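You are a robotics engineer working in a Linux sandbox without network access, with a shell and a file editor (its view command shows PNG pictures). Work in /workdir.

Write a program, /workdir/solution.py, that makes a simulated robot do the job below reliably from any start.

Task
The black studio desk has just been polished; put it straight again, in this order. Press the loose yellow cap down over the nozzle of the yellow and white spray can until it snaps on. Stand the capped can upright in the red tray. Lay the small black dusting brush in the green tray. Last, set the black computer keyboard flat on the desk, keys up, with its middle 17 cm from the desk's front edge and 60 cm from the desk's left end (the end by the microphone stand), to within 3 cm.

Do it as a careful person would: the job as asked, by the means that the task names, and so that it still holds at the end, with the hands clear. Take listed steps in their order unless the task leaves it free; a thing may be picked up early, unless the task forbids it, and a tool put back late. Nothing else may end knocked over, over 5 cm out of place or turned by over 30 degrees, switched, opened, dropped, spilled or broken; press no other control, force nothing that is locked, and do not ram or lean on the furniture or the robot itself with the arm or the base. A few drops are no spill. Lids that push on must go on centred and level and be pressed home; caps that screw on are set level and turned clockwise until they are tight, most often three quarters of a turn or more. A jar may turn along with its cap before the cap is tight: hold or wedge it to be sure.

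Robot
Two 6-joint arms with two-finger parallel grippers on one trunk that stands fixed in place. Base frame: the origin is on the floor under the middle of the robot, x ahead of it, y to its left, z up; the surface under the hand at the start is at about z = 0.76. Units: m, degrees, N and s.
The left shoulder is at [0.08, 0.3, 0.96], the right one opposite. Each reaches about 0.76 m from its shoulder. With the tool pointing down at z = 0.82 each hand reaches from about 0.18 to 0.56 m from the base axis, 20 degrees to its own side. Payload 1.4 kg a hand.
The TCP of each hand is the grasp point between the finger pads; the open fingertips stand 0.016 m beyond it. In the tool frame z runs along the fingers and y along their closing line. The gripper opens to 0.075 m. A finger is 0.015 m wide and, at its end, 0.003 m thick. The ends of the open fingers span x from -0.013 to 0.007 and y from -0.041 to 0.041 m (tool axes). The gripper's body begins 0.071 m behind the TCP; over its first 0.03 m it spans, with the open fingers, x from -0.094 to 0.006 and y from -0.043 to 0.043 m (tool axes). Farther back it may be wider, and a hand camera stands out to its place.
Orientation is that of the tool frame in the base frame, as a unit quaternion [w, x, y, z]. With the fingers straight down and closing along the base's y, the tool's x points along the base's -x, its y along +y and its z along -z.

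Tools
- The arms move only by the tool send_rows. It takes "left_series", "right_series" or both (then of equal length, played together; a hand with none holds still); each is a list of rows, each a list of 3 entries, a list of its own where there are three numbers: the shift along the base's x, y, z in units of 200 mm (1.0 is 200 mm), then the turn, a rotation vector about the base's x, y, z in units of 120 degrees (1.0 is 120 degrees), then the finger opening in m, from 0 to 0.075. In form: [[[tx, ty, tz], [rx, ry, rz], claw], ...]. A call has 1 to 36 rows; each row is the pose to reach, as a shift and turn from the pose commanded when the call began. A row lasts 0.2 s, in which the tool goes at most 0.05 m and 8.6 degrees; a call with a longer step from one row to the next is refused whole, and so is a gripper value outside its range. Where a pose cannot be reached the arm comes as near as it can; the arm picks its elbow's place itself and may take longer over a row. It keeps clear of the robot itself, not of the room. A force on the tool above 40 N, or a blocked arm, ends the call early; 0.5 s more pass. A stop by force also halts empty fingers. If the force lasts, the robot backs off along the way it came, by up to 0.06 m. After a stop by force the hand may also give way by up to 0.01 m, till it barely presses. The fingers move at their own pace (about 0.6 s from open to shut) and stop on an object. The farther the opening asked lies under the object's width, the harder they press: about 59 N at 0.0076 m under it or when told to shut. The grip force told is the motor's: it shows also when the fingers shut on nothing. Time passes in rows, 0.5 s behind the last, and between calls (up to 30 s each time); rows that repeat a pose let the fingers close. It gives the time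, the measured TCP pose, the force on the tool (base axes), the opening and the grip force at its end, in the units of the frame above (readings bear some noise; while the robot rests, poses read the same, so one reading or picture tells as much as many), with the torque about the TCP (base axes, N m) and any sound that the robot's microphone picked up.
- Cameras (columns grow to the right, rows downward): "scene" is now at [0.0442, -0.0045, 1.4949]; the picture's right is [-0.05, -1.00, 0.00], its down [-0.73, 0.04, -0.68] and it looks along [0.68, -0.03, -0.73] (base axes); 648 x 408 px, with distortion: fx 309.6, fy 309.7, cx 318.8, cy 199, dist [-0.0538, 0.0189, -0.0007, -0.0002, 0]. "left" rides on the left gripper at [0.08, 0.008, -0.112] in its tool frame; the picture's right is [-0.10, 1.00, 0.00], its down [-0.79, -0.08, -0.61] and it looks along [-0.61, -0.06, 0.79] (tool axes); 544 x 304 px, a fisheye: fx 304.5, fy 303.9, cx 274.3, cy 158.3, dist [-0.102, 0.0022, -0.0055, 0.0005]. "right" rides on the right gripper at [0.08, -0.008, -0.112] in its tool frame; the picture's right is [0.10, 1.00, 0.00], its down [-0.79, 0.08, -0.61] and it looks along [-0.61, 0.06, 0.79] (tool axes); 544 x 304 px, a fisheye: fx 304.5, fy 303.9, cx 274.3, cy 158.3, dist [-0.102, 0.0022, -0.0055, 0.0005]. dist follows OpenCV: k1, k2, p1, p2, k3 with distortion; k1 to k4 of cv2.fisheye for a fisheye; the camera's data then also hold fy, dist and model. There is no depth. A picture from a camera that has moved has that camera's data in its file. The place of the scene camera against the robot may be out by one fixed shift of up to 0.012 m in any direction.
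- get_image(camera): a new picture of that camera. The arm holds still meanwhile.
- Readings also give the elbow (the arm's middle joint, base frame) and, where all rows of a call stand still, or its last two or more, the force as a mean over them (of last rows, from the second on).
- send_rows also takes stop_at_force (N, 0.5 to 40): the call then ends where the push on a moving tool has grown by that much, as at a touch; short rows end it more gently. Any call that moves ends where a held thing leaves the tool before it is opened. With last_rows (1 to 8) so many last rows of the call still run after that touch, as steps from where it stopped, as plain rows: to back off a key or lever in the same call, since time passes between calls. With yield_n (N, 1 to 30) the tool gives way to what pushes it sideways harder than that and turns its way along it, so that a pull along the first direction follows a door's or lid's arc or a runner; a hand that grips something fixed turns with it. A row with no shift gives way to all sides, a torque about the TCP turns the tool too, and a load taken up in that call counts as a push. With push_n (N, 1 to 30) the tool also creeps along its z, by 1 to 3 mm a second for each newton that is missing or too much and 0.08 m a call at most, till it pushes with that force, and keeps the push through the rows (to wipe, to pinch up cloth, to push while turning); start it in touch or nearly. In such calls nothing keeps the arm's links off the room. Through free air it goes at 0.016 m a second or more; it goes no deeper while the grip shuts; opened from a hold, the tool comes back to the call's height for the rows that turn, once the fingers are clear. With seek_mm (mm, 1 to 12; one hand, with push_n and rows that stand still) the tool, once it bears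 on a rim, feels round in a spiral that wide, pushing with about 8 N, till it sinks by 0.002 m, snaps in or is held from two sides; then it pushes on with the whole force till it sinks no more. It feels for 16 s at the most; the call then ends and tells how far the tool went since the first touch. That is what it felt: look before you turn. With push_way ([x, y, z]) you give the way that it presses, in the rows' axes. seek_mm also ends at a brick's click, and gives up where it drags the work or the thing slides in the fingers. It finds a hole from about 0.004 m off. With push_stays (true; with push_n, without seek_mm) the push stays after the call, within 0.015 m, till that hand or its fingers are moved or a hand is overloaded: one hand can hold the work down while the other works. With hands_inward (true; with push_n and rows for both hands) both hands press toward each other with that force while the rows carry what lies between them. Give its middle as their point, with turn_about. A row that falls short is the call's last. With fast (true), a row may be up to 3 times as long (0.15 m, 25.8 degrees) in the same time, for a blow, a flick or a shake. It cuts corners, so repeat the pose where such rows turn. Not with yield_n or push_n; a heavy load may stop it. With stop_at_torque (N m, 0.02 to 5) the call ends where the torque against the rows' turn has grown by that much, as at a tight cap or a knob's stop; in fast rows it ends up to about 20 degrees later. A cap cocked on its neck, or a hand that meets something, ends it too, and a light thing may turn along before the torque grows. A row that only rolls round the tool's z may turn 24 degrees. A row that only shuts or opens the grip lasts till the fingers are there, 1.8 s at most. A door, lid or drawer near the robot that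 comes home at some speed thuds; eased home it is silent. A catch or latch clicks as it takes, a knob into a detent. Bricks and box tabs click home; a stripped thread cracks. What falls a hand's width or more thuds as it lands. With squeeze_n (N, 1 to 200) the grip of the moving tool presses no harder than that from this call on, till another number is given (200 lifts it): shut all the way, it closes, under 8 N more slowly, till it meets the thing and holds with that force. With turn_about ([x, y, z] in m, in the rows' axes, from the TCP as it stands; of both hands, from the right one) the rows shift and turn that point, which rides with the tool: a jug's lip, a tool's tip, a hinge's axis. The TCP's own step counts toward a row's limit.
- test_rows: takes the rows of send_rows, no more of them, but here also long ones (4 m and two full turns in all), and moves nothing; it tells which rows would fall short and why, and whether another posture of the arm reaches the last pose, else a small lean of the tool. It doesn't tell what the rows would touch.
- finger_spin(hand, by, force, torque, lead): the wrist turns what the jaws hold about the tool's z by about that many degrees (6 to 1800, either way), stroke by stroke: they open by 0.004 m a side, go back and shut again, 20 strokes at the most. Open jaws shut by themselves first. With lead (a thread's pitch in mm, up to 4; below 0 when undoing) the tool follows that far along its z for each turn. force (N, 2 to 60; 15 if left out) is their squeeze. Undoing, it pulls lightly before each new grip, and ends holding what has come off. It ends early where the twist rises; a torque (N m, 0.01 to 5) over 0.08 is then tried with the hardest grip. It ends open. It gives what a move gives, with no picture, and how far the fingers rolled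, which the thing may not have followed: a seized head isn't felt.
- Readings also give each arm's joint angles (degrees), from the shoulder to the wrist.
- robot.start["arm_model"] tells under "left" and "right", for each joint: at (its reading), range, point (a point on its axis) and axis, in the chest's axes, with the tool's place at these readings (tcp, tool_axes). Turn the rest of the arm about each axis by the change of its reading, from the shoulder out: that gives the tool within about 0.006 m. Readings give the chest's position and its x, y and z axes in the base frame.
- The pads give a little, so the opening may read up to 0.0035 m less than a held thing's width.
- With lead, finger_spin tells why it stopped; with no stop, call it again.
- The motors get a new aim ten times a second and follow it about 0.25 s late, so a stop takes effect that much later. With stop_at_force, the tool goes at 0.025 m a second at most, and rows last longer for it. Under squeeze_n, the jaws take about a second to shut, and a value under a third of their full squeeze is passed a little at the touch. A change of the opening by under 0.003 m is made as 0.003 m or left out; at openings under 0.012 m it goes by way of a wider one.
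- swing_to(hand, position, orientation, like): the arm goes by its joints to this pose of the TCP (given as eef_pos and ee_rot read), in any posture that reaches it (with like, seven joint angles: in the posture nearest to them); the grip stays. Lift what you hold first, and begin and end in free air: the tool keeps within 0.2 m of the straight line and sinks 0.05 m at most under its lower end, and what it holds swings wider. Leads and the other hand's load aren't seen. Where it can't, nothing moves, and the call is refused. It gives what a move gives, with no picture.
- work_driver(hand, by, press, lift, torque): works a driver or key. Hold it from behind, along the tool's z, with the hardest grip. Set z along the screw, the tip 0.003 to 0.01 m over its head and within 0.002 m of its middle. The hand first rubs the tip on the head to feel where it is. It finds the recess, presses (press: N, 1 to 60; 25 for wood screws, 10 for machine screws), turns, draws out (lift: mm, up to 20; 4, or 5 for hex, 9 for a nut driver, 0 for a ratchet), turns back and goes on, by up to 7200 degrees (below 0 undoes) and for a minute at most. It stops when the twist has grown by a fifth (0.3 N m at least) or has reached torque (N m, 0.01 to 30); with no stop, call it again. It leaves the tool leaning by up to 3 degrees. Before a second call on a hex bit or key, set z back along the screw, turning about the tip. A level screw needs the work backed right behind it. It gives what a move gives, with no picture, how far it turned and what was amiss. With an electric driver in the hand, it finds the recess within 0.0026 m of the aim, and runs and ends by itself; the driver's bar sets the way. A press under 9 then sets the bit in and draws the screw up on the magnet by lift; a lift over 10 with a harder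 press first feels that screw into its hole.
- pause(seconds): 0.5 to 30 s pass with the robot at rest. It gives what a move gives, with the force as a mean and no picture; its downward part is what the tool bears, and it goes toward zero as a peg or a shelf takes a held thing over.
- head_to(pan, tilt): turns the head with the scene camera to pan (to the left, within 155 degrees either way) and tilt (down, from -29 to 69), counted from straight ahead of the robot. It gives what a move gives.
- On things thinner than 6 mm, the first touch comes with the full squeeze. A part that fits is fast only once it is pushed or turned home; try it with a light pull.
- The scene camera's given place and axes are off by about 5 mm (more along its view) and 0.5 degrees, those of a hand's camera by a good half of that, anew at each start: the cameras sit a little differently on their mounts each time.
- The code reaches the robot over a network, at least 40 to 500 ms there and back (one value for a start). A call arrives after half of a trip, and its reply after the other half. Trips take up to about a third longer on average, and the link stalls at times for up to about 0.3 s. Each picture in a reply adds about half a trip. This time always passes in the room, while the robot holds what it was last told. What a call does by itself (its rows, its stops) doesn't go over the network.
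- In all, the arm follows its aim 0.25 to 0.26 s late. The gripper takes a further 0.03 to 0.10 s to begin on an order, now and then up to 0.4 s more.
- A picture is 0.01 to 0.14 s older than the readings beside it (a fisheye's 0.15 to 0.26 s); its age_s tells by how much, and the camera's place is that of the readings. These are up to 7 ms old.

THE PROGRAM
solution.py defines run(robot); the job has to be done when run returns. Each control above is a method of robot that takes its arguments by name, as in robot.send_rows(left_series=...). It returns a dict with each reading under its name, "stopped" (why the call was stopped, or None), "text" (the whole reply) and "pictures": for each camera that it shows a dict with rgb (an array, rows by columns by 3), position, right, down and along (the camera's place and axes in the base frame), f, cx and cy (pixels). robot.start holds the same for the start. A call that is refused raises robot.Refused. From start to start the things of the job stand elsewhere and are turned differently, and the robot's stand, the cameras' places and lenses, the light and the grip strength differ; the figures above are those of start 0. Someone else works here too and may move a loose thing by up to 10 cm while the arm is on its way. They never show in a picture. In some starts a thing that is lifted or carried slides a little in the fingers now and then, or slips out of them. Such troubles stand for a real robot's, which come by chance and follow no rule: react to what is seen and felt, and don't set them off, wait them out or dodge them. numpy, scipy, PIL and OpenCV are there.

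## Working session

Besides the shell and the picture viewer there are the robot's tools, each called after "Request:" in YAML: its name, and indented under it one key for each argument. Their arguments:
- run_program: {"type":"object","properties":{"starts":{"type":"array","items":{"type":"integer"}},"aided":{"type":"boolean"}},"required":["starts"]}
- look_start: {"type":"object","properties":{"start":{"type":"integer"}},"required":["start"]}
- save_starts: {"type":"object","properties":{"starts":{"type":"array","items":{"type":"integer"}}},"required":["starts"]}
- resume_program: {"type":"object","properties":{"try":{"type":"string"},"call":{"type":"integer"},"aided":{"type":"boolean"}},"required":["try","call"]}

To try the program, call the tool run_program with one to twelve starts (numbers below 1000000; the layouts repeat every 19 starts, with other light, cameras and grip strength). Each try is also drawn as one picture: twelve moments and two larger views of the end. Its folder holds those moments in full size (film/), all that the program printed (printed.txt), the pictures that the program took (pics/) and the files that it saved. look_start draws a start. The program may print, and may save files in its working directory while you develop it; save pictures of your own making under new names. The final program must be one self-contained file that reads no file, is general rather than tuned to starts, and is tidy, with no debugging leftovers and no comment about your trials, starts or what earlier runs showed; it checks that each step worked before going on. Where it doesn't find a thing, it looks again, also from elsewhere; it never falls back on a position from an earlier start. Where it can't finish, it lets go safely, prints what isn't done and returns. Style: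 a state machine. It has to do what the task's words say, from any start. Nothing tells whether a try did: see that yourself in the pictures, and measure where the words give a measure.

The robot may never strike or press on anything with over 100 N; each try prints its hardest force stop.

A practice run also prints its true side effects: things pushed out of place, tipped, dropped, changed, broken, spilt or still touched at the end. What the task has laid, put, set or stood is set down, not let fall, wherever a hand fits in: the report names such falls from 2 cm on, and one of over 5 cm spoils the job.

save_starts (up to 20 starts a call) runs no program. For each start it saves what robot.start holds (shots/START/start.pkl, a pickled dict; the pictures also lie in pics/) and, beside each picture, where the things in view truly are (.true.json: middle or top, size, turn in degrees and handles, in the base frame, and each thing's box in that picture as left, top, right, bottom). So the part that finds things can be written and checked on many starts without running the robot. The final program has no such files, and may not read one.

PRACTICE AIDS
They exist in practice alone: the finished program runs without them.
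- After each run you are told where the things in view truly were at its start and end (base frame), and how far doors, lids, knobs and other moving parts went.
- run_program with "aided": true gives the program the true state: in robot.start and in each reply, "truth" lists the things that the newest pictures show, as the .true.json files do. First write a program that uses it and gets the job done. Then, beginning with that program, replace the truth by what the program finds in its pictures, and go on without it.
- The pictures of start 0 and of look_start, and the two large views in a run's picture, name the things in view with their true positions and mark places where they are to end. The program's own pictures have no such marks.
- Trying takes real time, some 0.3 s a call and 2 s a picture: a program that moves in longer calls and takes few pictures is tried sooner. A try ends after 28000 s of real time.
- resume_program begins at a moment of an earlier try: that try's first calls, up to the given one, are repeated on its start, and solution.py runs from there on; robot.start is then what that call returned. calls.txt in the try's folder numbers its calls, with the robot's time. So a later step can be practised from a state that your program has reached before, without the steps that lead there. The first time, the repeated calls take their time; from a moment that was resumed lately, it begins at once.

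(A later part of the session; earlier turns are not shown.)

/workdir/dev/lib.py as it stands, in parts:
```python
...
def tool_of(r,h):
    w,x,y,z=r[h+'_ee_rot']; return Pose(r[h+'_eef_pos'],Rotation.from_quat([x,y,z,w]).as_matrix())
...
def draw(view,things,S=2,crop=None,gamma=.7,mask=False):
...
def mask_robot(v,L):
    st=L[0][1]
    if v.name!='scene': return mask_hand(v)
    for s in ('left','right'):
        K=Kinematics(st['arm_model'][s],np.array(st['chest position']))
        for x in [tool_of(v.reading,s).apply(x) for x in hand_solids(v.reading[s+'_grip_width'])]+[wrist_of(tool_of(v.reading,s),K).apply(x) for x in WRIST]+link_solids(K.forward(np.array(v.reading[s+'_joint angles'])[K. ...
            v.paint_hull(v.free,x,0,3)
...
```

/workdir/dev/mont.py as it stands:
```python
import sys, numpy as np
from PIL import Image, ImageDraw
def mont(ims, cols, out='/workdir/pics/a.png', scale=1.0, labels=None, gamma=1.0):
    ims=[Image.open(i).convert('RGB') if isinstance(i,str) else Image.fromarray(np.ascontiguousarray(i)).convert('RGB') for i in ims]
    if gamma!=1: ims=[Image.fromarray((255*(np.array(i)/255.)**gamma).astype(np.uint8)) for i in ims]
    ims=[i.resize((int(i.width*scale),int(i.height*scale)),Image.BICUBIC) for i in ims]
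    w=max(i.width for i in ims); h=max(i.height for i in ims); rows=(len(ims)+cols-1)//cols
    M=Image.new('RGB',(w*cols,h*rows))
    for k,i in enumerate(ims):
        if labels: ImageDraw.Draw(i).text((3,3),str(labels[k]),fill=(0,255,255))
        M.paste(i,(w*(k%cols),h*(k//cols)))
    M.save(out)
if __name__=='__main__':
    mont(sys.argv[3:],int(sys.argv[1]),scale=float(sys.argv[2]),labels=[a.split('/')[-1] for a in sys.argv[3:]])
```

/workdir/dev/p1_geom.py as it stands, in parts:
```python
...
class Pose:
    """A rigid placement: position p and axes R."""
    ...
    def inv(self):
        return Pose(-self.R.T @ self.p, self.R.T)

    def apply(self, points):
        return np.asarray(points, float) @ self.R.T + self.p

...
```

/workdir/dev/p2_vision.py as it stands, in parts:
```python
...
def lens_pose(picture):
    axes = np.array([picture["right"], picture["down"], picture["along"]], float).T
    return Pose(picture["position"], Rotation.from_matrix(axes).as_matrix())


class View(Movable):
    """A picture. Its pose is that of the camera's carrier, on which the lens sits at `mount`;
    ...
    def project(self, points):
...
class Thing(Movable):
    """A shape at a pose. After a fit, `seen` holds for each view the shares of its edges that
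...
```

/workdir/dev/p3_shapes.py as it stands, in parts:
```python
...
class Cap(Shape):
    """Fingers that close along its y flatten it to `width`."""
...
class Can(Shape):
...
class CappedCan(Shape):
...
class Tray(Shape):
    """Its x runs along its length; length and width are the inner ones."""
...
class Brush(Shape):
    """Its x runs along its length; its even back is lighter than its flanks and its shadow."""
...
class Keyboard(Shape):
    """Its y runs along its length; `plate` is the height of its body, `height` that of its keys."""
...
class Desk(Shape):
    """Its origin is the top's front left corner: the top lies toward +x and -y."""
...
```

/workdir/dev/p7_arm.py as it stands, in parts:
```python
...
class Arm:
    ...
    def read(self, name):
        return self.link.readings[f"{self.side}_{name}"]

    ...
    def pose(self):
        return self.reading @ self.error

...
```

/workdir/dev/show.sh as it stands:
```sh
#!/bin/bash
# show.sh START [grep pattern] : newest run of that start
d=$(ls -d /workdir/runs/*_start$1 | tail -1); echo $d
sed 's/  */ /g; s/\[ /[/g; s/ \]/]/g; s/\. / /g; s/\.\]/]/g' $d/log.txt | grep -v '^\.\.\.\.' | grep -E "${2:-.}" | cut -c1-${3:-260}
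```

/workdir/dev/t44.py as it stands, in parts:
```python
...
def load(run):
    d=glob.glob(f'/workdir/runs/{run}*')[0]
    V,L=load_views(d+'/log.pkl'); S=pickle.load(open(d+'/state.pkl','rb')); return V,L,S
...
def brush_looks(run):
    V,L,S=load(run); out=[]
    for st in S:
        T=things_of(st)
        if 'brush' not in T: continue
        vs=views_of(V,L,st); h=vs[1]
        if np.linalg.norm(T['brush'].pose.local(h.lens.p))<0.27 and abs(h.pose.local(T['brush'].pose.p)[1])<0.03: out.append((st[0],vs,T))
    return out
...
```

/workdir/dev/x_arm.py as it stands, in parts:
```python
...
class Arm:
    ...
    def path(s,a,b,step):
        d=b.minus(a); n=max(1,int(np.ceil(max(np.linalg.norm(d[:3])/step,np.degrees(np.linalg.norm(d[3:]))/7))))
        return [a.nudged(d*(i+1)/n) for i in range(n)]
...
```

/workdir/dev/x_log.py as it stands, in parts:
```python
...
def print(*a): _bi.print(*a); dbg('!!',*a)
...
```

View /workdir/pics/a.png

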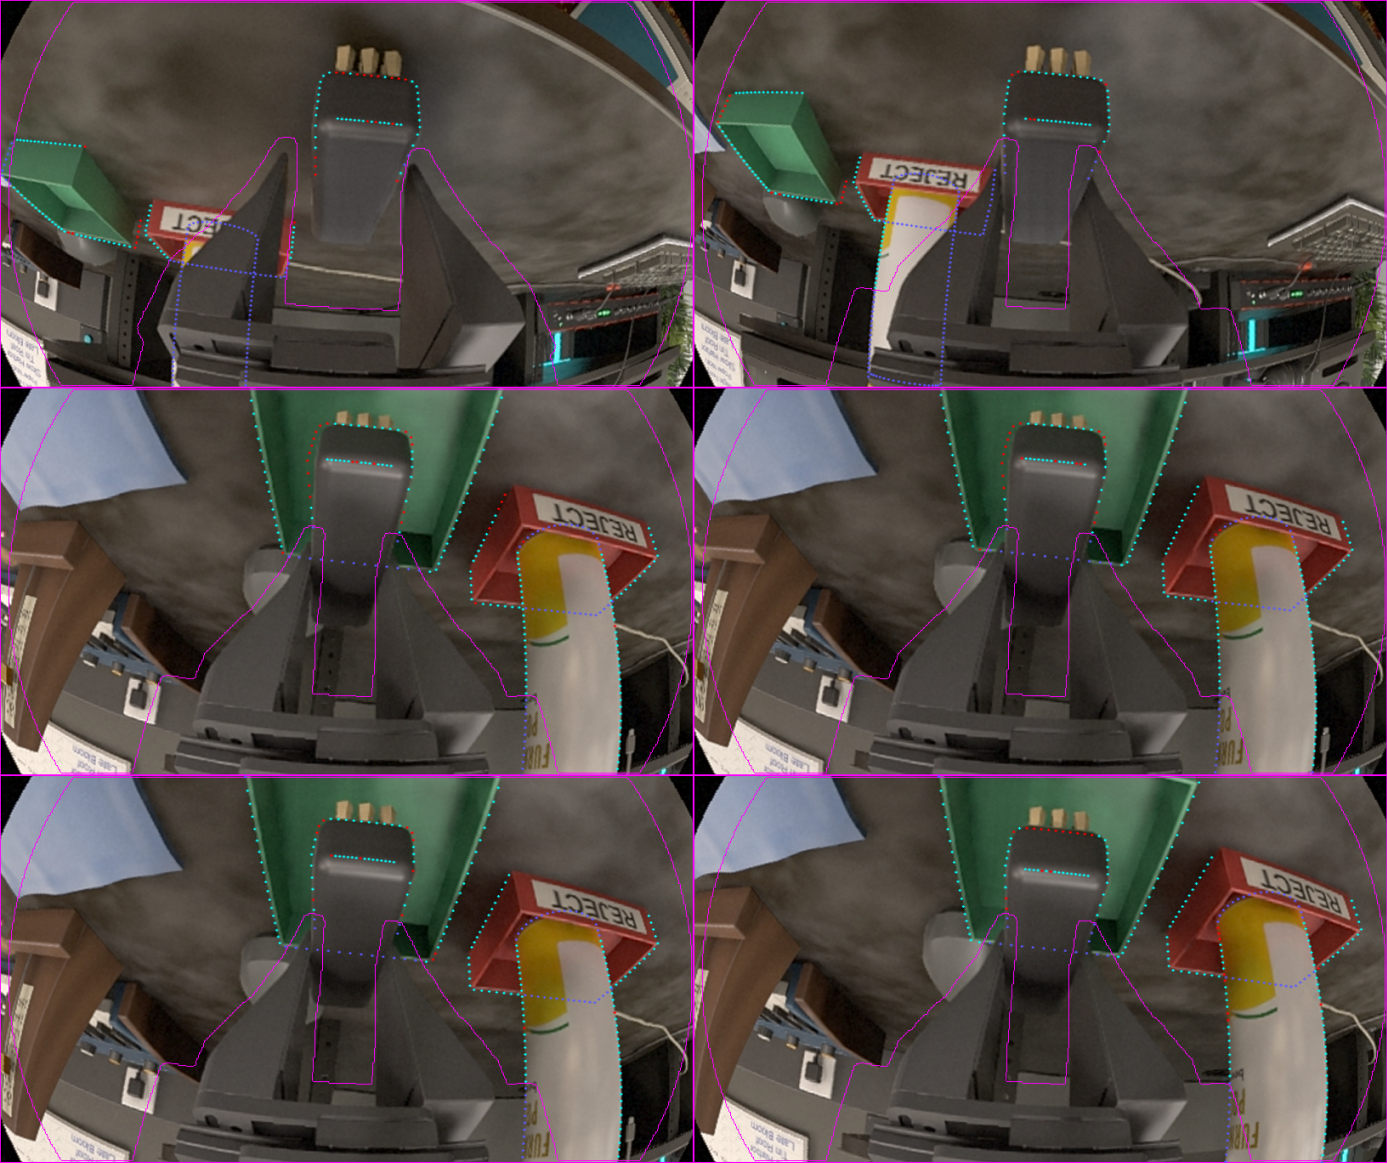

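```bash
cd /workdir/dev; python rp.py 033_start64 146h 149h 149s 168s; python -c "
import cv2
a=cv2.imread('/workdir/pics/a.png'); print(a.shape); cv2.imwrite('/workdir/pics/a.png',cv2.resize(a,None,fx=0.85,fy=0.85,interpolation=cv2.INTER_AREA))"; cat p2_vision.py
```

```text
(912, 1632, 3)


# ---------------------------------------------------------------- pictures

class Movable:
    """Something whose pose a fit may change: near `prior`, within `spread` (m and radians)."""

    def __init__(self, pose, spread):
        self.pose = self.prior = pose
        self.spread = np.array(spread, float)


def spread(xy, z, tilt, yaw):
    return np.r_[xy, xy, z, np.radians([tilt, tilt, yaw])]


FIXED = np.zeros(6)


def lens_pose(picture):
    axes = np.array([picture["right"], picture["down"], picture["along"]], float).T
    return Pose(picture["position"], Rotation.from_matrix(axes).as_matrix())


class View(Movable):
    """A picture. Its pose is that of the camera's carrier, on which the lens sits at `mount`;
    `told` is where the robot reads that carrier, and `free` is where the picture is of use."""

    def __init__(self, picture, mount=Pose()):
        self.mount = mount
        self.told = lens_pose(picture) @ mount.inv()
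        super().__init__(self.told, FIXED)
        self.K = np.array([[picture["f"], 0, picture["cx"]],
                           [0, picture.get("fy", picture["f"]), picture["cy"]], [0, 0, 1.0]])
        self.dist = np.array(picture["dist"], float)
        self.fisheye = picture["model"] == "fisheye"
        self.rgb = np.asarray(picture["rgb"])[..., :3].astype(np.float32)
        self.free = np.zeros(self.rgb.shape[:2], np.float32)
        self.free[2:-2, 2:-2] = 1
        if self.fisheye:
            v, u = np.indices(self.free.shape)
            self.free[np.hypot(u - picture["cx"], v - picture["cy"]) > 0.88 * picture["f"]] = 0
        self.layers = {}

    @property
    def lens(self):
        return self.pose @ self.mount

    def project(self, points):
        c, d = self.lens.local(points), self.dist
        if self.fisheye:
            r = np.hypot(c[..., 0], c[..., 1]) + 1e-12
            t = np.minimum(np.arctan2(r, c[..., 2]), 1.35)
            t2 = t * t
            k = t * (1 + t2 * (d[0] + t2 * (d[1] + t2 * (d[2] + t2 * d[3])))) / r
            x, y = c[..., 0] * k, c[..., 1] * k
        else:
            depth = np.maximum(c[..., 2], np.hypot(c[..., 0], c[..., 1]) / 1.9 + 1e-9)
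            a, b = c[..., 0] / depth, c[..., 1] / depth
            r2 = a * a + b * b
            k = 1 + r2 * (d[0] + r2 * (d[1] + r2 * d[4]))
            x = a * k + 2 * d[2] * a * b + d[3] * (r2 + 2 * a * a)
            y = b * k + d[2] * (r2 + 2 * b * b) + 2 * d[3] * a * b
        return np.stack([self.K[0, 0] * x + self.K[0, 2], self.K[1, 1] * y + self.K[1, 2]], -1)

    def rays(self, pixels):
        pixels = np.asarray(pixels, float).reshape(-1, 1, 2)
        undistort = cv2.fisheye.undistortPoints if self.fisheye else cv2.undistortPoints
        flat = undistort(pixels, self.K, self.dist).reshape(-1, 2)
        return unit(np.c_[flat, np.ones(len(flat))]) @ self.lens.R.T

    def at_height(self, pixels, z):
        rays, eye = self.rays(pixels), self.lens.p
        return eye + rays * ((z - eye[2]) / np.minimum(rays[:, 2], -1e-3))[:, None]

    def layer(self, name):
        """A one-channel picture in which things of one colour are bright."""
        if name not in self.layers:
            self.layers[name] = np.ascontiguousarray(LAYERS[name](*np.moveaxis(self.rgb, -1, 0)), np.float32)
        return self.layers[name]

    def paint_hull(self, mask, points, value, margin):
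        """Fills the outline of a convex solid, widened by margin pixels."""
        ring = hull_points(points, self.lens.p)
        if ring is None:
            return
        ring = np.concatenate(np.linspace(ring, np.roll(ring, -1, 0), 6, axis=1))
        outline = [np.round(self.project(ring)).astype(np.int32)]
        cv2.fillPoly(mask, outline, value)
        if margin:
            cv2.polylines(mask, outline, True, value, 2 * margin)


def ratio(a, b):
    return 255 * a / (b + 25)


def shade(r, g, b):
    """Brightness on a scale on which equal contrasts are equal steps."""
    return 60 * np.log(0.3 * r + 0.59 * g + 0.11 * b + 8)


def colourful(r, g, b):
    most = np.maximum(np.maximum(r, g), b)
    return ratio(most - np.minimum(np.minimum(r, g), b), most)


def busy(r, g, b):
    picture = shade(r, g, b)
    return cv2.GaussianBlur(np.abs(picture - cv2.GaussianBlur(picture, (0, 0), 1.5)), (0, 0), 2)


def rough(r, g, b):
    picture = cv2.GaussianBlur(shade(r, g, b), (0, 0), 0.8)
    return np.hypot(*np.gradient(picture))


def yellow(r, g, b):
    return np.maximum(np.minimum(r, 1.25 * g) * 0.3 + np.minimum(g, r) * 0.7 - b, 0)


LAYERS = {
    "shade": shade,
    "any": lambda r, g, b: cv2.GaussianBlur(35 * np.log(np.dstack([r, g, b]) + 8), (0, 0), 1.0),
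    "colourful": colourful,
    "busy": busy,
    "rough": rough,
    "plain": lambda r, g, b: shade(r, g, b) - 1.5 * np.maximum(colourful(r, g, b) - 60, 0),
    "white": lambda r, g, b: np.minimum(np.minimum(r, g), b),
    "pale": lambda r, g, b: np.minimum(r, g),
    "yellow": yellow,
    "tufts": lambda r, g, b: cv2.morphologyEx(yellow(r, g, b), cv2.MORPH_CLOSE, np.ones((1, 9))),
    "yellowish": lambda r, g, b: ratio(np.maximum(np.minimum(r, g) - b, 0), np.maximum(r, g)),
    "red": lambda r, g, b: ratio(np.maximum(r - np.maximum(g, b), 0), r + 25),
    "green": lambda r, g, b: ratio(np.maximum(g - 0.75 * r - 0.25 * b, 0), g + 25),
}


def sample(image, pixels):
    """Bilinear values of an image at an array of pixel positions; 0 outside it."""
    flat = np.ascontiguousarray(pixels, np.float32).reshape(-1, 2)
    count = len(flat)
    flat = np.concatenate([flat, np.zeros((-count % 1024, 2), np.float32)]).reshape(-1, 1024, 2)
    values = cv2.remap(image, flat, None, cv2.INTER_LINEAR) if count else np.zeros((0, 1024) + image.shape[2:])
    return values.reshape((-1,) + image.shape[2:])[:count].reshape(pixels.shape[:-1] + image.shape[2:])


def hull_points(points, eye):
    """The points of a convex solid that form its outline as seen from eye, in order."""
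    ahead = unit(points.mean(0) - eye)
    c = (points - eye) @ turn_onto(UP, ahead)
    if c[:, 2].min() < 1e-3:
        return None
    return points[cv2.convexHull((1000 * c[:, :2] / c[:, 2:]).astype(np.float32), returnPoints=False)[:, 0]]


# ---------------------------------------------------------------- edges and fitting

class Edge:
    """Points along an edge of a thing. In the named layer it is brighter, by `contrast` or more,
    on the side away from `outward`. It is not sought farther off than `reach`."""

    def __init__(self, points, tangents, outward, layer, contrast, weight=1.0, reach=0.06):
        self.points = points
        self.tangents = np.broadcast_to(tangents, points.shape)
        self.outward = np.broadcast_to(outward, points.shape)
        self.layer, self.contrast, self.weight, self.reach = layer, contrast, weight, reach

    def only(self, keep):
        return Edge(self.points[keep], self.tangents[keep], self.outward[keep],
                    self.layer, self.contrast, self.weight, self.reach)

    def in_picture(self, view, pose):
        """The points in the base frame, their pixels and the outward normals there."""
        world = pose.apply(self.points)
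        pixels = view.project(world)
        along = unit(view.project(world + 1e-4 * self.tangents @ pose.R.T) - pixels)
        normal = along[:, ::-1] * [1, -1]
        out = view.project(world + 1e-4 * self.outward @ pose.R.T) - pixels
        return world, pixels, normal * np.where((normal * out).sum(1) < 0, -1, 1)[:, None]


def line_edge(a, b, outward, *style, step=0.004, **more):
    a, b = np.array(a, float), np.array(b, float)
    count = max(2, int(np.linalg.norm(b - a) / step))
    return Edge(a + ((np.arange(count) + 0.5) / count)[:, None] * (b - a), unit(b - a), outward, *style, **more)


def arc_edge(radius, z, eye, outward, *style, half=62, **more):
    """The part of a ring round the z axis that faces the eye."""
    angle = np.radians(heading(eye) + np.linspace(-half, half, 17))
    c, s = np.cos(angle), np.sin(angle)
    return Edge(np.c_[radius * c, radius * s, np.full_like(c, z)], np.c_[-s, c, 0 * c], outward, *style, **more)


def outline_edge(solid, eye, *style, count=80, **more):
    ring = hull_points(solid, eye)
    if ring is None:
        return Edge(np.zeros((0, 3)), UP, UP, *style, **more)
    ring = np.vstack([ring, ring[:1]])
    length = np.r_[0, np.cumsum(np.linalg.norm(np.diff(unit(ring - eye), axis=0), axis=1))]
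    at = (np.arange(count) + 0.5) / count * length[-1]
    i = np.searchsorted(length, at) - 1
    part = (at - length[i]) / (length[i + 1] - length[i])
    points = ring[i] + part[:, None] * (ring[i + 1] - ring[i])
    return Edge(points, unit(ring[i + 1] - ring[i]), unit(points - solid.mean(0)), *style, **more)


class Thing(Movable):
    """A shape at a pose. After a fit, `seen` holds for each view the shares of its edges that
    were in sight and that lay on edges of the picture."""

    def __init__(self, shape, pose, spread=FIXED):
        super().__init__(pose, spread)
        self.shape = shape
        self.seen = {}

    def support(self, view):
        return self.seen.get(view, (0.0, 0.0))[1]

    def in_sight(self, view):
        return self.seen.get(view, (0.0, 0.0))[0]


def sight_mask(view, thing, things):
    """Where in the picture neither the robot, nor a nearer thing, nor one of its colour hides this thing."""
    mask, eye = view.free.copy(), view.lens.p
    for other in things:
        if other is not thing and thing.pose.p[2] < other.pose.p[2] + 0.1:
            above = other.pose.p[2] > thing.pose.p[2] + 0.01 or other.shape.height > 3 * thing.shape.height
            margin = other.shape.reach + thing.shape.reach if above else 0.0
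            alike = thing.shape.is_round and other.shape.is_round and abs(thing.pose.p[2] - other.pose.p[2]) < 0.1
            for part in other.shape.parts:
                part = other.pose.apply(part)
                nearer = np.hypot(*(part.mean(0) - eye)[:2]) < np.hypot(*(thing.pose.p - eye)[:2]) + min(margin, 0.1)
                if nearer or alike:
                    view.paint_hull(mask, part, 0, 2)
    return mask


def match_edge(view, pose, edge, mask, reach):
    """Seeks each point's edge within reach pixels along its normal."""
    world, pixels, normal = edge.in_picture(view, pose)
    steps = np.arange(-reach - 1.5, reach + 1.75, 0.5)
    line = pixels[:, None] + steps[None, :, None] * normal[:, None]
    values, clear = sample(view.layer(edge.layer), line), sample(mask, line) > 0.99
    fall = values[:, :-4] - values[:, 4:]
    if fall.ndim > 2:
        fall = np.linalg.norm(fall, axis=2)
    clear = clear[:, :-4] & clear[:, 4:]
    peak = (fall[:, 1:-1] >= fall[:, :-2]) & (fall[:, 1:-1] > fall[:, 2:]) & clear[:, 1:-1]
    places = steps[3:-3]
    merit = peak * np.sqrt(np.maximum(fall[:, 1:-1], 0)) * np.exp(-0.5 * (places / (1.2 * reach)) ** 2)
    best, rows = merit.argmax(1), np.arange(len(world))
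    before, top, after = fall[rows, best], fall[rows, best + 1], fall[rows, best + 2]
    offset = places[best] + 0.25 * (before - after) / np.minimum(before - 2 * top + after, -1e-6)
    visible = clear[:, clear.shape[1] // 2]
    found = visible & (merit[rows, best] > 0) & (top > edge.contrast)
    strength = np.clip(top / (2.5 * edge.contrast), 0, 1) * found
    return world, pixels, normal, np.where(found, offset, 0.0), strength, visible


def edge_equations(view, thing, things, reach):
    """How a thing's edges miss the picture's, and how that changes as the thing or the view moves.
    Edges are sought within reach m."""
    mask, found, total, in_sight, on_edge = sight_mask(view, thing, things), [], 1e-9, 0, 0
    scale = view.K[0, 0] / np.linalg.norm(thing.pose.apply(thing.shape.high * UP) - view.lens.p)
    for edge in thing.shape.edges(thing.pose.local(view.lens.p)):
        if not len(edge.points):
            continue
        span = int(np.clip(round(min(reach, edge.reach) * scale), 2, 45))
        world, pixels, normal, offset, strength, visible = match_edge(view, thing.pose, edge, mask, span)
        total, in_sight = total + len(world), in_sight + visible.sum()
        on_edge += ((strength > 0) & (np.abs(offset) < max(1.25, 0.001 * scale))).sum()
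        slope = ((view.project(world[:, None] + 1e-4 * np.eye(3)) - pixels[:, None]) * normal[:, None]).sum(2) / 1e-4
        found.append(np.c_[slope, np.cross(world - thing.pose.p, slope), -slope, np.cross(slope, world - view.pose.p),
                           offset, strength * edge.weight, np.full(len(world), span)])
    thing.seen[view] = (in_sight / total, on_edge / max(in_sight, 1))
    return np.concatenate(found or [np.zeros((0, 15))])


def fit(views, things, scenery=(), reaches=(0.016, 0.011, 0.007, 0.004, 0.002, 0.001, 0.001)):
    """Moves the free poses of views and things until the things' edges lie on the pictures'.
    The scenery only hides them."""
    movers = list(views) + list(things)
    slot = {m: slice(6 * i, 6 * i + 6) for i, m in enumerate(movers)}
    spreads = np.concatenate([m.spread for m in movers])
    free = spreads > 0
    for reach in reaches:
        table = [np.zeros((0, len(spreads) + 3))]
        for view, thing in itertools.product(views, things):
            equations = edge_equations(view, thing, [*things, *scenery], reach)
            rows = np.zeros((len(equations), len(spreads) + 3))
            rows[:, slot[thing]], rows[:, slot[view]], rows[:, -3:] = np.split(equations, [6, 12], axis=1)
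            table.append(rows)
        table = np.concatenate(table)
        rows, (offsets, weights, pixels) = table[:, :-3][:, free], table[:, -3:].T
        away = np.concatenate([m.pose.minus(m.prior) for m in movers])[free]
        stiffness, step = 1 / spreads[free] ** 2, np.zeros(free.sum())
        for width in (1.0, 0.5, 0.3, 0.25, 0.25):
            w = weights / (0.7 + 0.25 * pixels) ** 2 / (1 + ((offsets - rows @ step) / (width * pixels)) ** 2) ** 1.5
            step = np.linalg.solve(rows.T @ (rows * w[:, None]) + np.diag(stiffness),
                                   rows.T @ (w * offsets) - stiffness * away)
        delta = np.zeros(len(spreads))
        delta[free] = step
        for m in movers:
            m.pose = m.pose.nudged(delta[slot[m]])
```

View /workdir/pics/a.png

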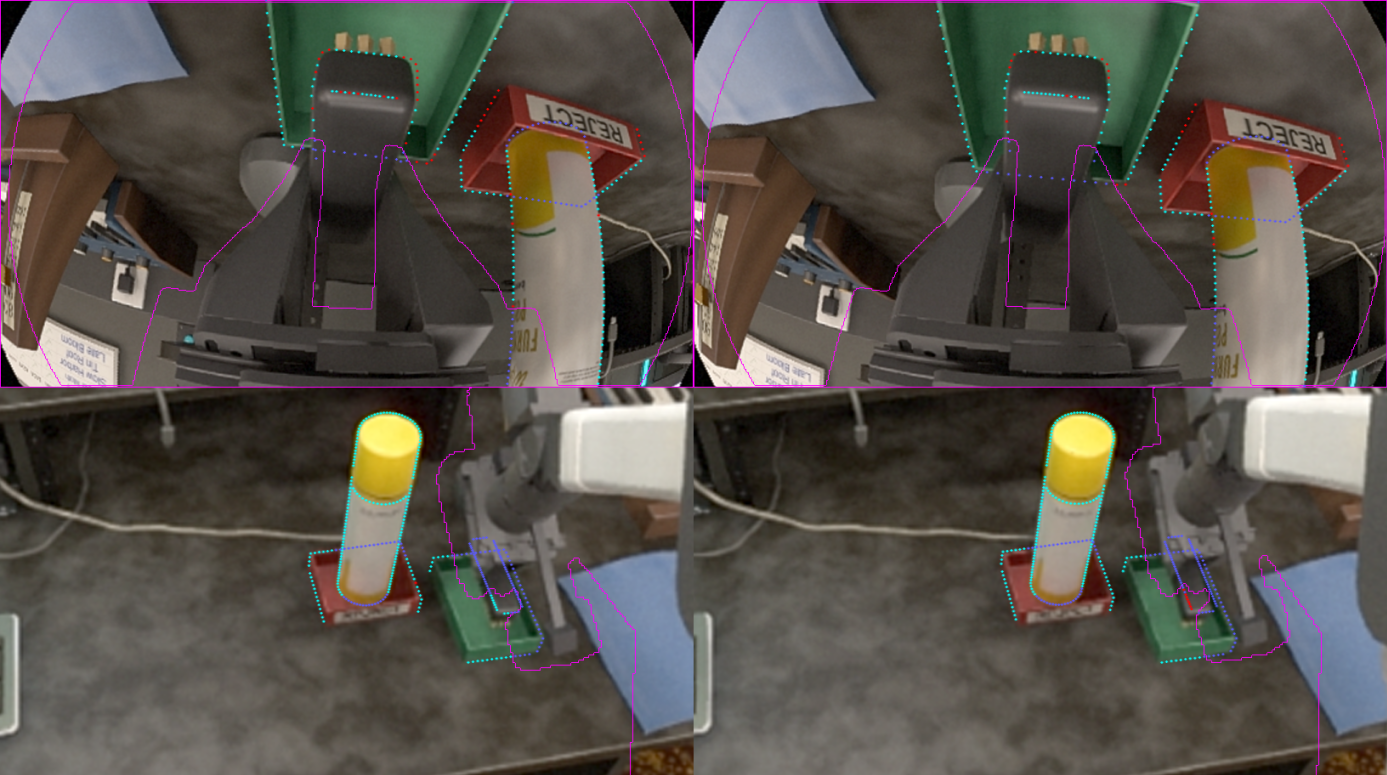

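```bash
cd /workdir/dev; for s in 55 73 57 61 62 66; do ./show.sh $s . 250 | grep -B2 -A8 'brush is not where' | grep -E '^ L|^ S|!!' | sed -E 's/err \[[^]]*\]//; s/can.*(bru[ ?!])/\1/; s/\{.*brush/brush/' | cut -c1-150; echo; done
```

```text
 L 126  bru! [491 -169 760] 0.5/0.1 
!! take_brush: the brush is not where it should be
 S brush': (467, -77, -86)} off [0.0514 -0.0994] spare 0.0026 -0.2374
 L 139  bru [467 -76 760] 1.0/0.8 

 L 128  bru! [370 -140 760] 0.0/0.0 
!! take_brush: the brush is not where it should be
 S brush': (351, -57, 1)} off [0.0694 -0.1696] spare 0.0029 -0.1686
 L 140  bru? [351 -57 760] 0.0/0.7 
!! take_brush: the brush is not where it should be
 S brush': (353, -53, 1)} off [0.0694 -0.1691] spare 0.0031 -0.1742
 L 152  red [484 -129 760] 0.0/1.0 gre [434 -248 760] 0.0/0.8 bru [352 -54 760] 0.0/0.8 

 L 126  bru! [418 -145 760] 0.5/0.1 
!! take_brush: the brush is not where it should be
 S brush': (405, -82, 29)} off [0.0532 -0.1571] spare 0.0040 -0.1677
 L 138  bru [405 -82 760] 0.0/0.9 

 L 124  bru? [297 -261 760] 0.0/0.6 
!! take_brush: the brush is not where it should be
 S brush': (297, -260, -50)} off [0.0282 -0.1099] spare 0.0056 -0.1241
 L 136  bru [298 -262 760] 0.0/0.8 
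 L 143  bru? [298 -262 760] 0.0/0.6 
!! take_brush: the brush is not where it should be
 S brush': (298, -260, -50)} off [0.0281 -0.1097] spare 0.0057 -0.1247
 L 155  bru [299 -261 760] 0.0/0.8 

 L 129  bru! [330 -140 760] 0.0/0.2 
!! take_brush: the brush is not where it should be
 S brush': (330, -140, -29)} off [0.015 -0.1616] spare 0.0045 -0.1568
 L 141  bru [329 -139 760] 0.0/0.8 

 L 134  bru? [407 -184 760] 0.6/0.7 
!! take_brush: the brush is not where it should be
 S brush': (408, -184, -52)} off [0.1038 -0.1022] spare 0.0067 -0.1296
 L 146  bru [408 -184 760] 0.0/0.9 
 L 153  bru? [407 -183 760] 0.0/0.7 
!! take_brush: the brush is not where it should be
 S brush': (409, -184, -52)} off [0.1037 -0.1025] spare 0.0080 -0.1285
 L 165  red [536 -183 760] 0.0/1.0 gre [488 -301 760] 0.0/1.0 bru [410 -184 760] 0.0/0.8 
```

```bash
cd /workdir/dev; cat lib.py p4_find.py p5_body.py; sed -n 1,75p p1_geom.py; ls /workdir/runs | tail -70 | tr '\n' ' '; du -sh /workdir/runs
```

```text
import pickle, json, glob, os, sys
for f in ('p1_geom.py','p2_vision.py','p3_shapes.py','p4_find.py','p5_body.py','p6_room.py'):
    f=os.path.join('/workdir/dev',f)
    if os.path.exists(f): exec(compile(open(f).read(),f,'exec'))
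from mont import mont
np.set_printoptions(precision=4, suppress=True, linewidth=200)
def tool_of(r,h):
    w,x,y,z=r[h+'_ee_rot']; return Pose(r[h+'_eef_pos'],Rotation.from_quat([x,y,z,w]).as_matrix())
def load_views(path):
    L=pickle.load(open(path,'rb')); out={}; last=None
    for i,(t,r) in enumerate(L):
        if 'left_eef_pos' in r: last=r
        for c,p in (r.get('pictures') or {}).items():
            v=View(p,Pose() if c=='scene' else tool_of(L[0][1],c).inv()@lens_pose(L[0][1]['pictures'][c])); v.name=c; v.reading=last; v.tag=t; v.truth=r.get('truth')
            out[(i,c) if i==0 else i]=v
    return out,L
def draw(view,things,S=2,crop=None,gamma=.7,mask=False):
    im=cv2.resize((255*(view.rgb/255)**gamma).astype(np.uint8),None,fx=S,fy=S,interpolation=cv2.INTER_CUBIC)
    if mask:
        cs,_=cv2.findContours(cv2.resize((view.free<.5).astype(np.uint8),None,fx=S,fy=S,interpolation=cv2.INTER_NEAREST),cv2.RETR_LIST,cv2.CHAIN_APPROX_NONE)
        cv2.drawContours(im,cs,-1,(255,0,255),1)
    for th in things:
        m=sight_mask(view,th,things)
        for e in th.shape.edges(th.pose.local(view.lens.p)):
            if not len(e.points): continue
            w,px,n,off,st,vis=match_edge(view,th.pose,e,m,2)
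            for p,o,s,v in zip(px,off,st,vis):
                col=(90,90,255) if not v else (0,255,255) if s>0 and abs(o)<1.25 else (255,0,0)
                q=((p+.5)*S-.5)
                if np.abs(q).max()<1e4: cv2.circle(im,tuple(int(a) for a in (q*16).round()),14,col,-1,cv2.LINE_AA,4)
    if crop: im=im[int(crop[1]*S):int(crop[3]*S),int(crop[0]*S):int(crop[2]*S)]
    return im
def pr(d): return np.r_[d[:3]*1000,np.degrees(d[3:])].round(1)
def mask_hand(v):
    for s in finger_solids(v.reading[v.name+'_grip_width'])+[PALM]:
        v.paint_hull(v.free,v.pose.apply(s),0,5)
def tr(T,n):
    c=[t for t in T if t['name']==n and 'centre' in t]
    return c[0] if c else None
def true_things(T):
    out={}
    d=tr(T,'studio desk')
    if d:
        fx,ly=d['centre'][0]-.41,d['centre'][1]+1.4275
        out['corner']=on_desk(fx,ly); out['red']=on_desk(fx+.23,ly-1.035,-90); out['green']=on_desk(fx+.18,ly-1.155,0)
    for k,n in dict(can='furniture polish can',brush='dusting brush',keyboard='computer keyboard',cap='lid').items():
        t=tr(T,n)
        if t: out[k]=on_desk(*t['centre'][:2],t.get('yaw',0))
    return out
def mask_robot(v,L):
    st=L[0][1]
    if v.name!='scene': return mask_hand(v)
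    for s in ('left','right'):
        K=Kinematics(st['arm_model'][s],np.array(st['chest position']))
        for x in [tool_of(v.reading,s).apply(x) for x in hand_solids(v.reading[s+'_grip_width'])]+[wrist_of(tool_of(v.reading,s),K).apply(x) for x in WRIST]+link_solids(K.forward(np.array(v.reading[s+'_joint angles'])[K.keep])[1]):
            v.paint_hull(v.free,x,0,3)
def wrist_of(pose,K):
    centre=pose.apply(WRIST_CENTRE); hinge=level(heading(centre-K.points[0])+90); x=unit(np.cross(hinge,pose.R[:,2]))
    return Pose(centre,np.c_[x,hinge,np.cross(x,hinge)])


# ---------------------------------------------------------------- searching a picture

class Match:
    """How like a shape the picture is at a pose (0 to 1), and what share of it is in sight."""

    def __init__(self, pose, likeness, in_sight):
        self.pose, self.likeness, self.in_sight = pose, float(likeness), float(in_sight)
        self.merit = self.likeness * min(1.0, 0.6 + self.in_sight)


def search(view, shape, mask, middle, reach, yaws):
    """The best match among upright poses within reach (along x and y) of the middle."""
    reach = np.broadcast_to(reach, 2)
    tiles = np.ceil(reach / max(0.09, np.ptp(shape.solid[:, 1]))).astype(int)
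    x, y = [(np.arange(n) * 2 + 1 - n) * r / n for n, r in zip(tiles, reach)]
    return max((search_tile(view, shape, mask, middle + offset, reach / tiles, yaws) for offset in lattice(x, y, 0)),
               key=lambda match: match.merit)


def search_tile(view, shape, mask, middle, reach, yaws):
    step, eye = shape.step, view.lens.p - middle
    nx, ny = np.ceil(reach / step).astype(int)
    rim = int((shape.reach + 0.03) / step)
    ground = np.stack(np.meshgrid(np.arange(-nx - rim, nx + rim + 1), np.arange(-ny - rim, ny + rim + 1), [0],
                                  indexing="ij"), -1)[:, :, 0] * step + middle
    plans = {}

    def read(layer, point):
        """The layer, and whether it is in sight, where this point lies at each of the poses."""
        key = (layer, round(point[2], 4))
        if key not in plans:
            pixels = view.project(ground + point[2] * UP)
            plans[key] = sample(view.layer(layer), pixels), (sample(mask, pixels) > 0.99).astype(np.float32)
        i, j = np.round(point[:2] / step).astype(int) + rim
        return [plan[i:i + 2 * nx + 1, j:j + 2 * ny + 1] for plan in plans[key]]

    best = (-1.0, None)
    for yaw in [heading(eye)] if shape.is_round else yaws:
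        axes, likeness, in_sight = about_z(yaw), 1.0, 0.0
        marks = shape.marks_from(eye @ axes)
        for mark in marks:
            total = seen = 0.0
            for k, point in enumerate(mark.points @ axes.T):
                value, clear = read(mark.layer, point)
                if mark.against is not None:
                    other, also = read(mark.layer, axes @ mark.against[k])
                    value, clear = value - other, clear * also
                total = total + clear * np.clip((value - mark.none) / (mark.full - mark.none), 0, 1)
                seen = seen + clear
            doubt = 0.25 * (len(mark.points) - seen)
            likeness = likeness * (0.03 + 0.97 * (total + 0.7 * doubt) / (seen + doubt))
            in_sight = in_sight + seen / len(mark.points) / len(marks)
        likeness = likeness ** (1 / len(marks))
        merit = cv2.GaussianBlur(likeness * np.minimum(1, 0.6 + in_sight), (0, 0), 0.6)
        i, j = np.unravel_index(merit.argmax(), merit.shape)
        if merit[i, j] > best[0]:
            best = (merit[i, j], Match(Pose(ground[i + rim, j + rim], axes), likeness[i, j], in_sight[i, j]))
    return best[1]


# ---------------------------------------------------------------- the robot's own shape

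FINGER = [(0.016, -0.013, 0.003), (-0.012, -0.026, 0.008), (-0.031, -0.046, 0.014),
          (-0.050, -0.094, 0.023), (-0.071, -0.094, 0.025)]  # sections: z, least x, thickness
PALM = block((-0.094, 0.009), (-0.045, 0.045), (-0.101, -0.061))
ROLL_MOTOR = block((-0.075, -0.013), (-0.031, 0.031), (-0.2, -0.101))
BRACKET = block((-0.013, 0.07), (-0.014, 0.014), (-0.136, -0.118))
HAND_CAMERA = block((0.066, 0.102), (-0.024, 0.024), (-0.138, -0.1))
WRIST_CENTRE = np.array([-0.044, 0.0, -0.166])  # in the tool's frame
WRIST = [block((-0.091, -0.031), (-0.031, 0.031), (-0.07, 0.031)),  # in the wrist's frame: its motor
         block((-0.036, 0.036), (-0.045, 0.045), (-0.114, -0.04))]  # and its hinge
WRIST_SKIN = np.vstack([skin(solid) for solid in WRIST])


def finger_solids(opening):
    sections = [block((x, 0.007), (opening / 2, opening / 2 + thick), (z,)) for z, x, thick in FINGER]
    return [np.vstack(pair) * [1, side, 1] for side in (-1, 1) for pair in zip(sections, sections[1:])]


def hand_solids(opening):
    return finger_solids(opening) + [PALM, ROLL_MOTOR, BRACKET, HAND_CAMERA]


@functools.lru_cache(maxsize=None)
def hand_skin(opening):
    return np.vstack([skin(solid) for solid in hand_solids(opening)])


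def link_solids(joints):
    """Hulls round an arm's links, from the places of its joints."""
    ball = lathe([(0.035, -0.055), (0.065, 0.0), (0.035, 0.055)], 8)
    lifted = [0.6 * joints[2] + 0.4 * joints[3] + 0.045 * UP + ball]
    return ([np.vstack([a + ball, b + ball]) for a, b in zip(joints[:2], joints[1:3])]
            + [np.vstack([joints[2] + ball, joints[3] + 0.75 * ball] + lifted),
               np.vstack([joints[3] + 0.7 * ball, joints[4] + 0.7 * ball])])
import collections
import contextlib
import functools
import itertools

import cv2
import numpy as np
from scipy.spatial.transform import Rotation

DESK_Z = 0.76
UP = np.array([0.0, 0.0, 1.0])


# ---------------------------------------------------------------- geometry

def unit(v):
    v = np.asarray(v, float)
    return v / (np.linalg.norm(v, axis=-1, keepdims=True) + 1e-12)


def turn(vector):
    """Rotation matrix of a rotation vector in radians."""
    return cv2.Rodrigues(np.asarray(vector, float))[0]


def turn_vector(matrix):
    return Rotation.from_matrix(matrix).as_rotvec()


def about_z(degrees):
    return turn(UP * np.radians(degrees))


def turn_onto(a, b):
    """Shortest rotation that takes direction a to direction b."""
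    a, b = unit(a), unit(b)
    axis = np.cross(a, b)
    return turn(unit(axis) * np.arctan2(np.linalg.norm(axis), a @ b))


def wrap(degrees, period=360.0):
    return (degrees + period / 2) % period - period / 2


def heading(v):
    return float(np.degrees(np.arctan2(v[1], v[0])))


def off_segment(points, a, b):
    """How near the points come to the straight piece from a to b."""
    share = np.clip((np.atleast_2d(points) - a) @ (b - a) / ((b - a) @ (b - a)), 0, 1)
    return float(np.linalg.norm(points - a - share[:, None] * (b - a), axis=1).min())


def level(degrees):
    """Horizontal unit vector with this heading."""
    return about_z(degrees)[:, 0]


def tool_axes(yaw, pitch=0.0):
    """Fingers down, then swung up by pitch toward the heading yaw."""
    return about_z(yaw) @ turn([0.0, -np.radians(pitch), 0.0]) @ np.diag([-1.0, 1.0, -1.0])


class Pose:
    """A rigid placement: position p and axes R."""

    def __init__(self, p=(0, 0, 0), R=None):
        self.p = np.array(p, float)
        self.R = np.eye(3) if R is None else np.array(R, float)

    def __matmul__(self, other):
        return Pose(self.p + self.R @ other.p, self.R @ other.R)

    def inv(self):
013_start4 014_start0 015_start0 016_start0 017_start3 018_start3 018_start4 018_start5 018_start6 019_start5 020_start0 020_start3 020_start5 021_start10 021_start12 021_start14 021_start18 021_start6 021_start9 022_start0 023_start21 023_start25 023_start26 023_start29 023_start31 023_start32 023_start35 023_start37 024_start25 025_start4 025_start42 025_start43 025_start5 025_start8 026_start4 026_start42 026_start43 026_start5 026_start8 027_start22 027_start30 027_start34 027_start36 027_start40 027_start44 027_start48 027_start54 028_start44 029_start44 029_start48 030_start14 030_start2 030_start44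 031_start2 031_start44 032_start2 032_start25 032_start44 033_start55 033_start57 033_start58 033_start60 033_start61 033_start62 033_start63 033_start64 033_start65 033_start66 033_start67 033_start73 4.4G	/workdir/runs
```

```bash
cd /workdir/dev; cat > t63.py <<'E'
# t63.py RUN:idx ... : zoomed brush views
from rp_lib import *
ims=[]
for a in sys.argv[1:]:
    run,i=a.split(':'); R=Run(run); st=R.state(int(i)); T=things_of(st); v=R.views(st)[1]
    c=v.project(T['brush'].pose.apply([0,0,0.02])); x0=int(np.clip(c[0]-100,0,344)); y0=int(np.clip(c[1]-100,0,124))
    ims.append(draw(v,[T['brush']],S=2.3,crop=(x0,y0,x0+200,y0+180),mask=True,gamma=.55)[:413,:459])
sheet(ims,3)
E
cat > rp_lib.py <<'E'
from lib import *
SH={'Can':Can(),'CappedCan':CappedCan(),'Cap':Cap(),'Brush':Brush(),'Keyboard':Keyboard(),'Desk':Desk()}
def things_of(st):
    return {n:Thing(SH[k] if k!='Tray' else Tray(0.092,0.072,'red') if n[0]=='r' else Tray(0.112,0.072,'green'),Pose(p,R)) for n,(k,p,R) in st[3].items()}
class Run:
    def __init__(s,run):
        s.d=glob.glob(f'/workdir/runs/{run}*')[0]; s.L=pickle.load(open(s.d+'/log.pkl','rb')); s.S=pickle.load(open(s.d+'/state.pkl','rb'))
    def state(s,i): return [x for x in s.S if x[0]==i][0]
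    def reading(s,i): return next(r for t,r in s.L[i::-1] if 'left_eef_pos' in r)
    def view(s,i):
        (c,p),=s.L[i][1]['pictures'].items(); st=s.L[0][1]
        v=View(p,Pose() if c=='scene' else tool_of(st,c).inv()@lens_pose(st['pictures'][c])); v.name=c; v.reading=s.reading(i); return v
    def views(s,st):
        idx=[k for k in range(1,st[0]+1) if s.L[k][0]=='get_image'][-len(st[2]):]
        vs=[s.view(k) for k in idx]
        for v,(p,R) in zip(vs,st[2]): v.pose=Pose(p,R); mask_robot(v,s.L)
        return vs
def sheet(ims,cols,path='/workdir/pics/a.png'):
    h=max(i.shape[0] for i in ims); w=max(i.shape[1] for i in ims); n=len(ims)
    out=np.zeros((h*((n+cols-1)//cols),w*cols,3),np.uint8)
    for k,i in enumerate(ims): out[k//cols*h:k//cols*h+i.shape[0],k%cols*w:k%cols*w+i.shape[1]]=i
    cv2.imwrite(path,out[...,::-1])
E
python t63.py 033_start73:140 033_start61:124 033_start61:143 033_start62:129 033_start66:134 033_start66:153
```

```text
(no output)
```

View /workdir/pics/a.png

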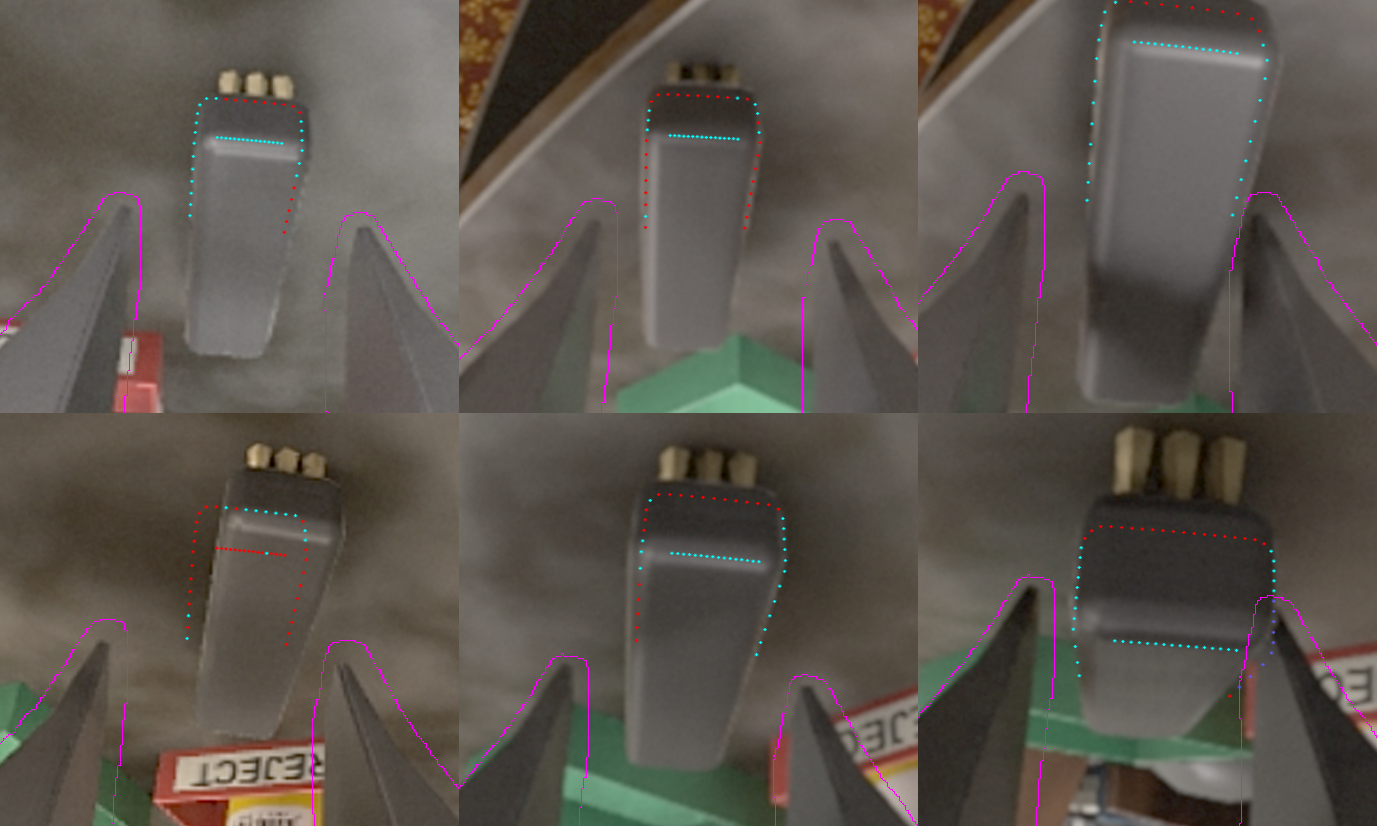

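```bash
cd /workdir/dev; cat > t64.py <<'E'
# collect brush looks
from rp_lib import *
out=[]
for d in sorted(glob.glob('/workdir/runs/02[3-9]*')+glob.glob('/workdir/runs/03*')):
    if not os.path.exists(d+'/state.pkl'): continue
    name=os.path.basename(d)
    R=Run(name); txt=open(d+'/log.txt').read().split('\n'); state=None; info={}
    for l in txt:
        if l.startswith('=='): state=l.split()[1]
        if l.strip().startswith('L '): info[int(l.split()[1])]=(state,'inhand' in l)
    for st in R.S:
        s,held=info.get(st[0],(None,None))
        if s in('take_brush','lay_brush') and 'brush' in st[3]:
            vs=R.views(st)
            for v in vs: v.rgb=v.rgb.astype(np.uint8); v.free=v.free.astype(np.uint8); v.reading={k:x for k,x in v.reading.items() if k not in('pictures','text','truth')}
            out.append(dict(run=name,i=st[0],state=s,held=held,views=[dict(v.__dict__,mount=(v.mount.p,v.mount.R),told=(v.told.p,v.told.R),pose=(v.pose.p,v.pose.R),prior=None) for v in vs],things=st[3]))
    print(name,len(out),flush=True)
pickle.dump(out,open('/workdir/dev/brush_looks.pkl','wb'))
E
python t64.py | tail -3; ls -la brush_looks.pkl; python - <<'E'
import json,glob
f=sorted(glob.glob('/workdir/shots/0/*/*scene*.true.json')+glob.glob('/workdir/shots/0/*scene*.true.json'))[0]
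T=json.load(open(f)); T=T if isinstance(T,list) else list(T.values())[0]
print([t for t in T if 'brush' in str(t)])
E
```

```text
033_start66 183
033_start67 189
033_start73 197
-rw-r--r-- 1 agent agent 339425876 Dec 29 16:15 brush_looks.pklTraceback (most recent call last):
  File "<stdin>", line 4, in <module>
TypeError: 'float' object is not iterable
```

```bash
cd /workdir/dev; f=$(ls /workdir/shots/0/*.true.json /workdir/shots/0/*/*.true.json 2>/dev/null | grep scene | head -1); grep -o '.\{0,30\}dusting brush.\{0,300\}' <(tr -d '\n ' < $f | sed 's/dustingbrush/dusting brush/g') | head -2
cat > bl.py <<'E'
from rp_lib import *
B=pickle.load(open('/workdir/dev/brush_looks.pkl','rb'))
def mkview(d):
    v=View.__new__(View); v.__dict__.update(d)
    for k in('mount','told','pose'): setattr(v,k,Pose(*d[k]))
    v.prior=v.pose; v.rgb=v.rgb.astype(np.float32); v.free=v.free.astype(np.float32); v.layers={}; return v
def mk(b): return [mkview(d) for d in b['views']], things_of((0,0,0,b['things']))
E
cat > t65.py <<'E'
from bl import *
sel=[b for b in B if b['held'] and b['state']=='take_brush']
print(len(sel)); ims=[]
for b in sel[::3][:8]:
    (s,v),T=mk(b); c=v.project(T['brush'].pose.apply([0,0,0.02])); x0=int(np.clip(c[0]-70,0,344)); y0=10
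    ims.append(draw(v,[],S=2.4,crop=(x0,y0,x0+140,y0+200),mask=False,gamma=.5)[:480,:335])
sheet(ims,4)
E
python t65.py
```

```text
,0.072],"yaw":-90.0},{"name":"dusting brush","centre":[0.413,-0.145,0.777],"size":[0.1,0.028,0.034],"yaw":-149.0,"tilt":0,"foot_top_z":[0.76,0.794],"box":[356,262,389,300]},{"name":"testedtray","top":[0.48,-0.25,0.763],"size":[0.112,0.072],"yaw":0.0},{"name":"computerkeyboard","centre":[0.418,0.46,0.768],"size":[0.442,0.142,0.016],"yaw":-91.
27
```

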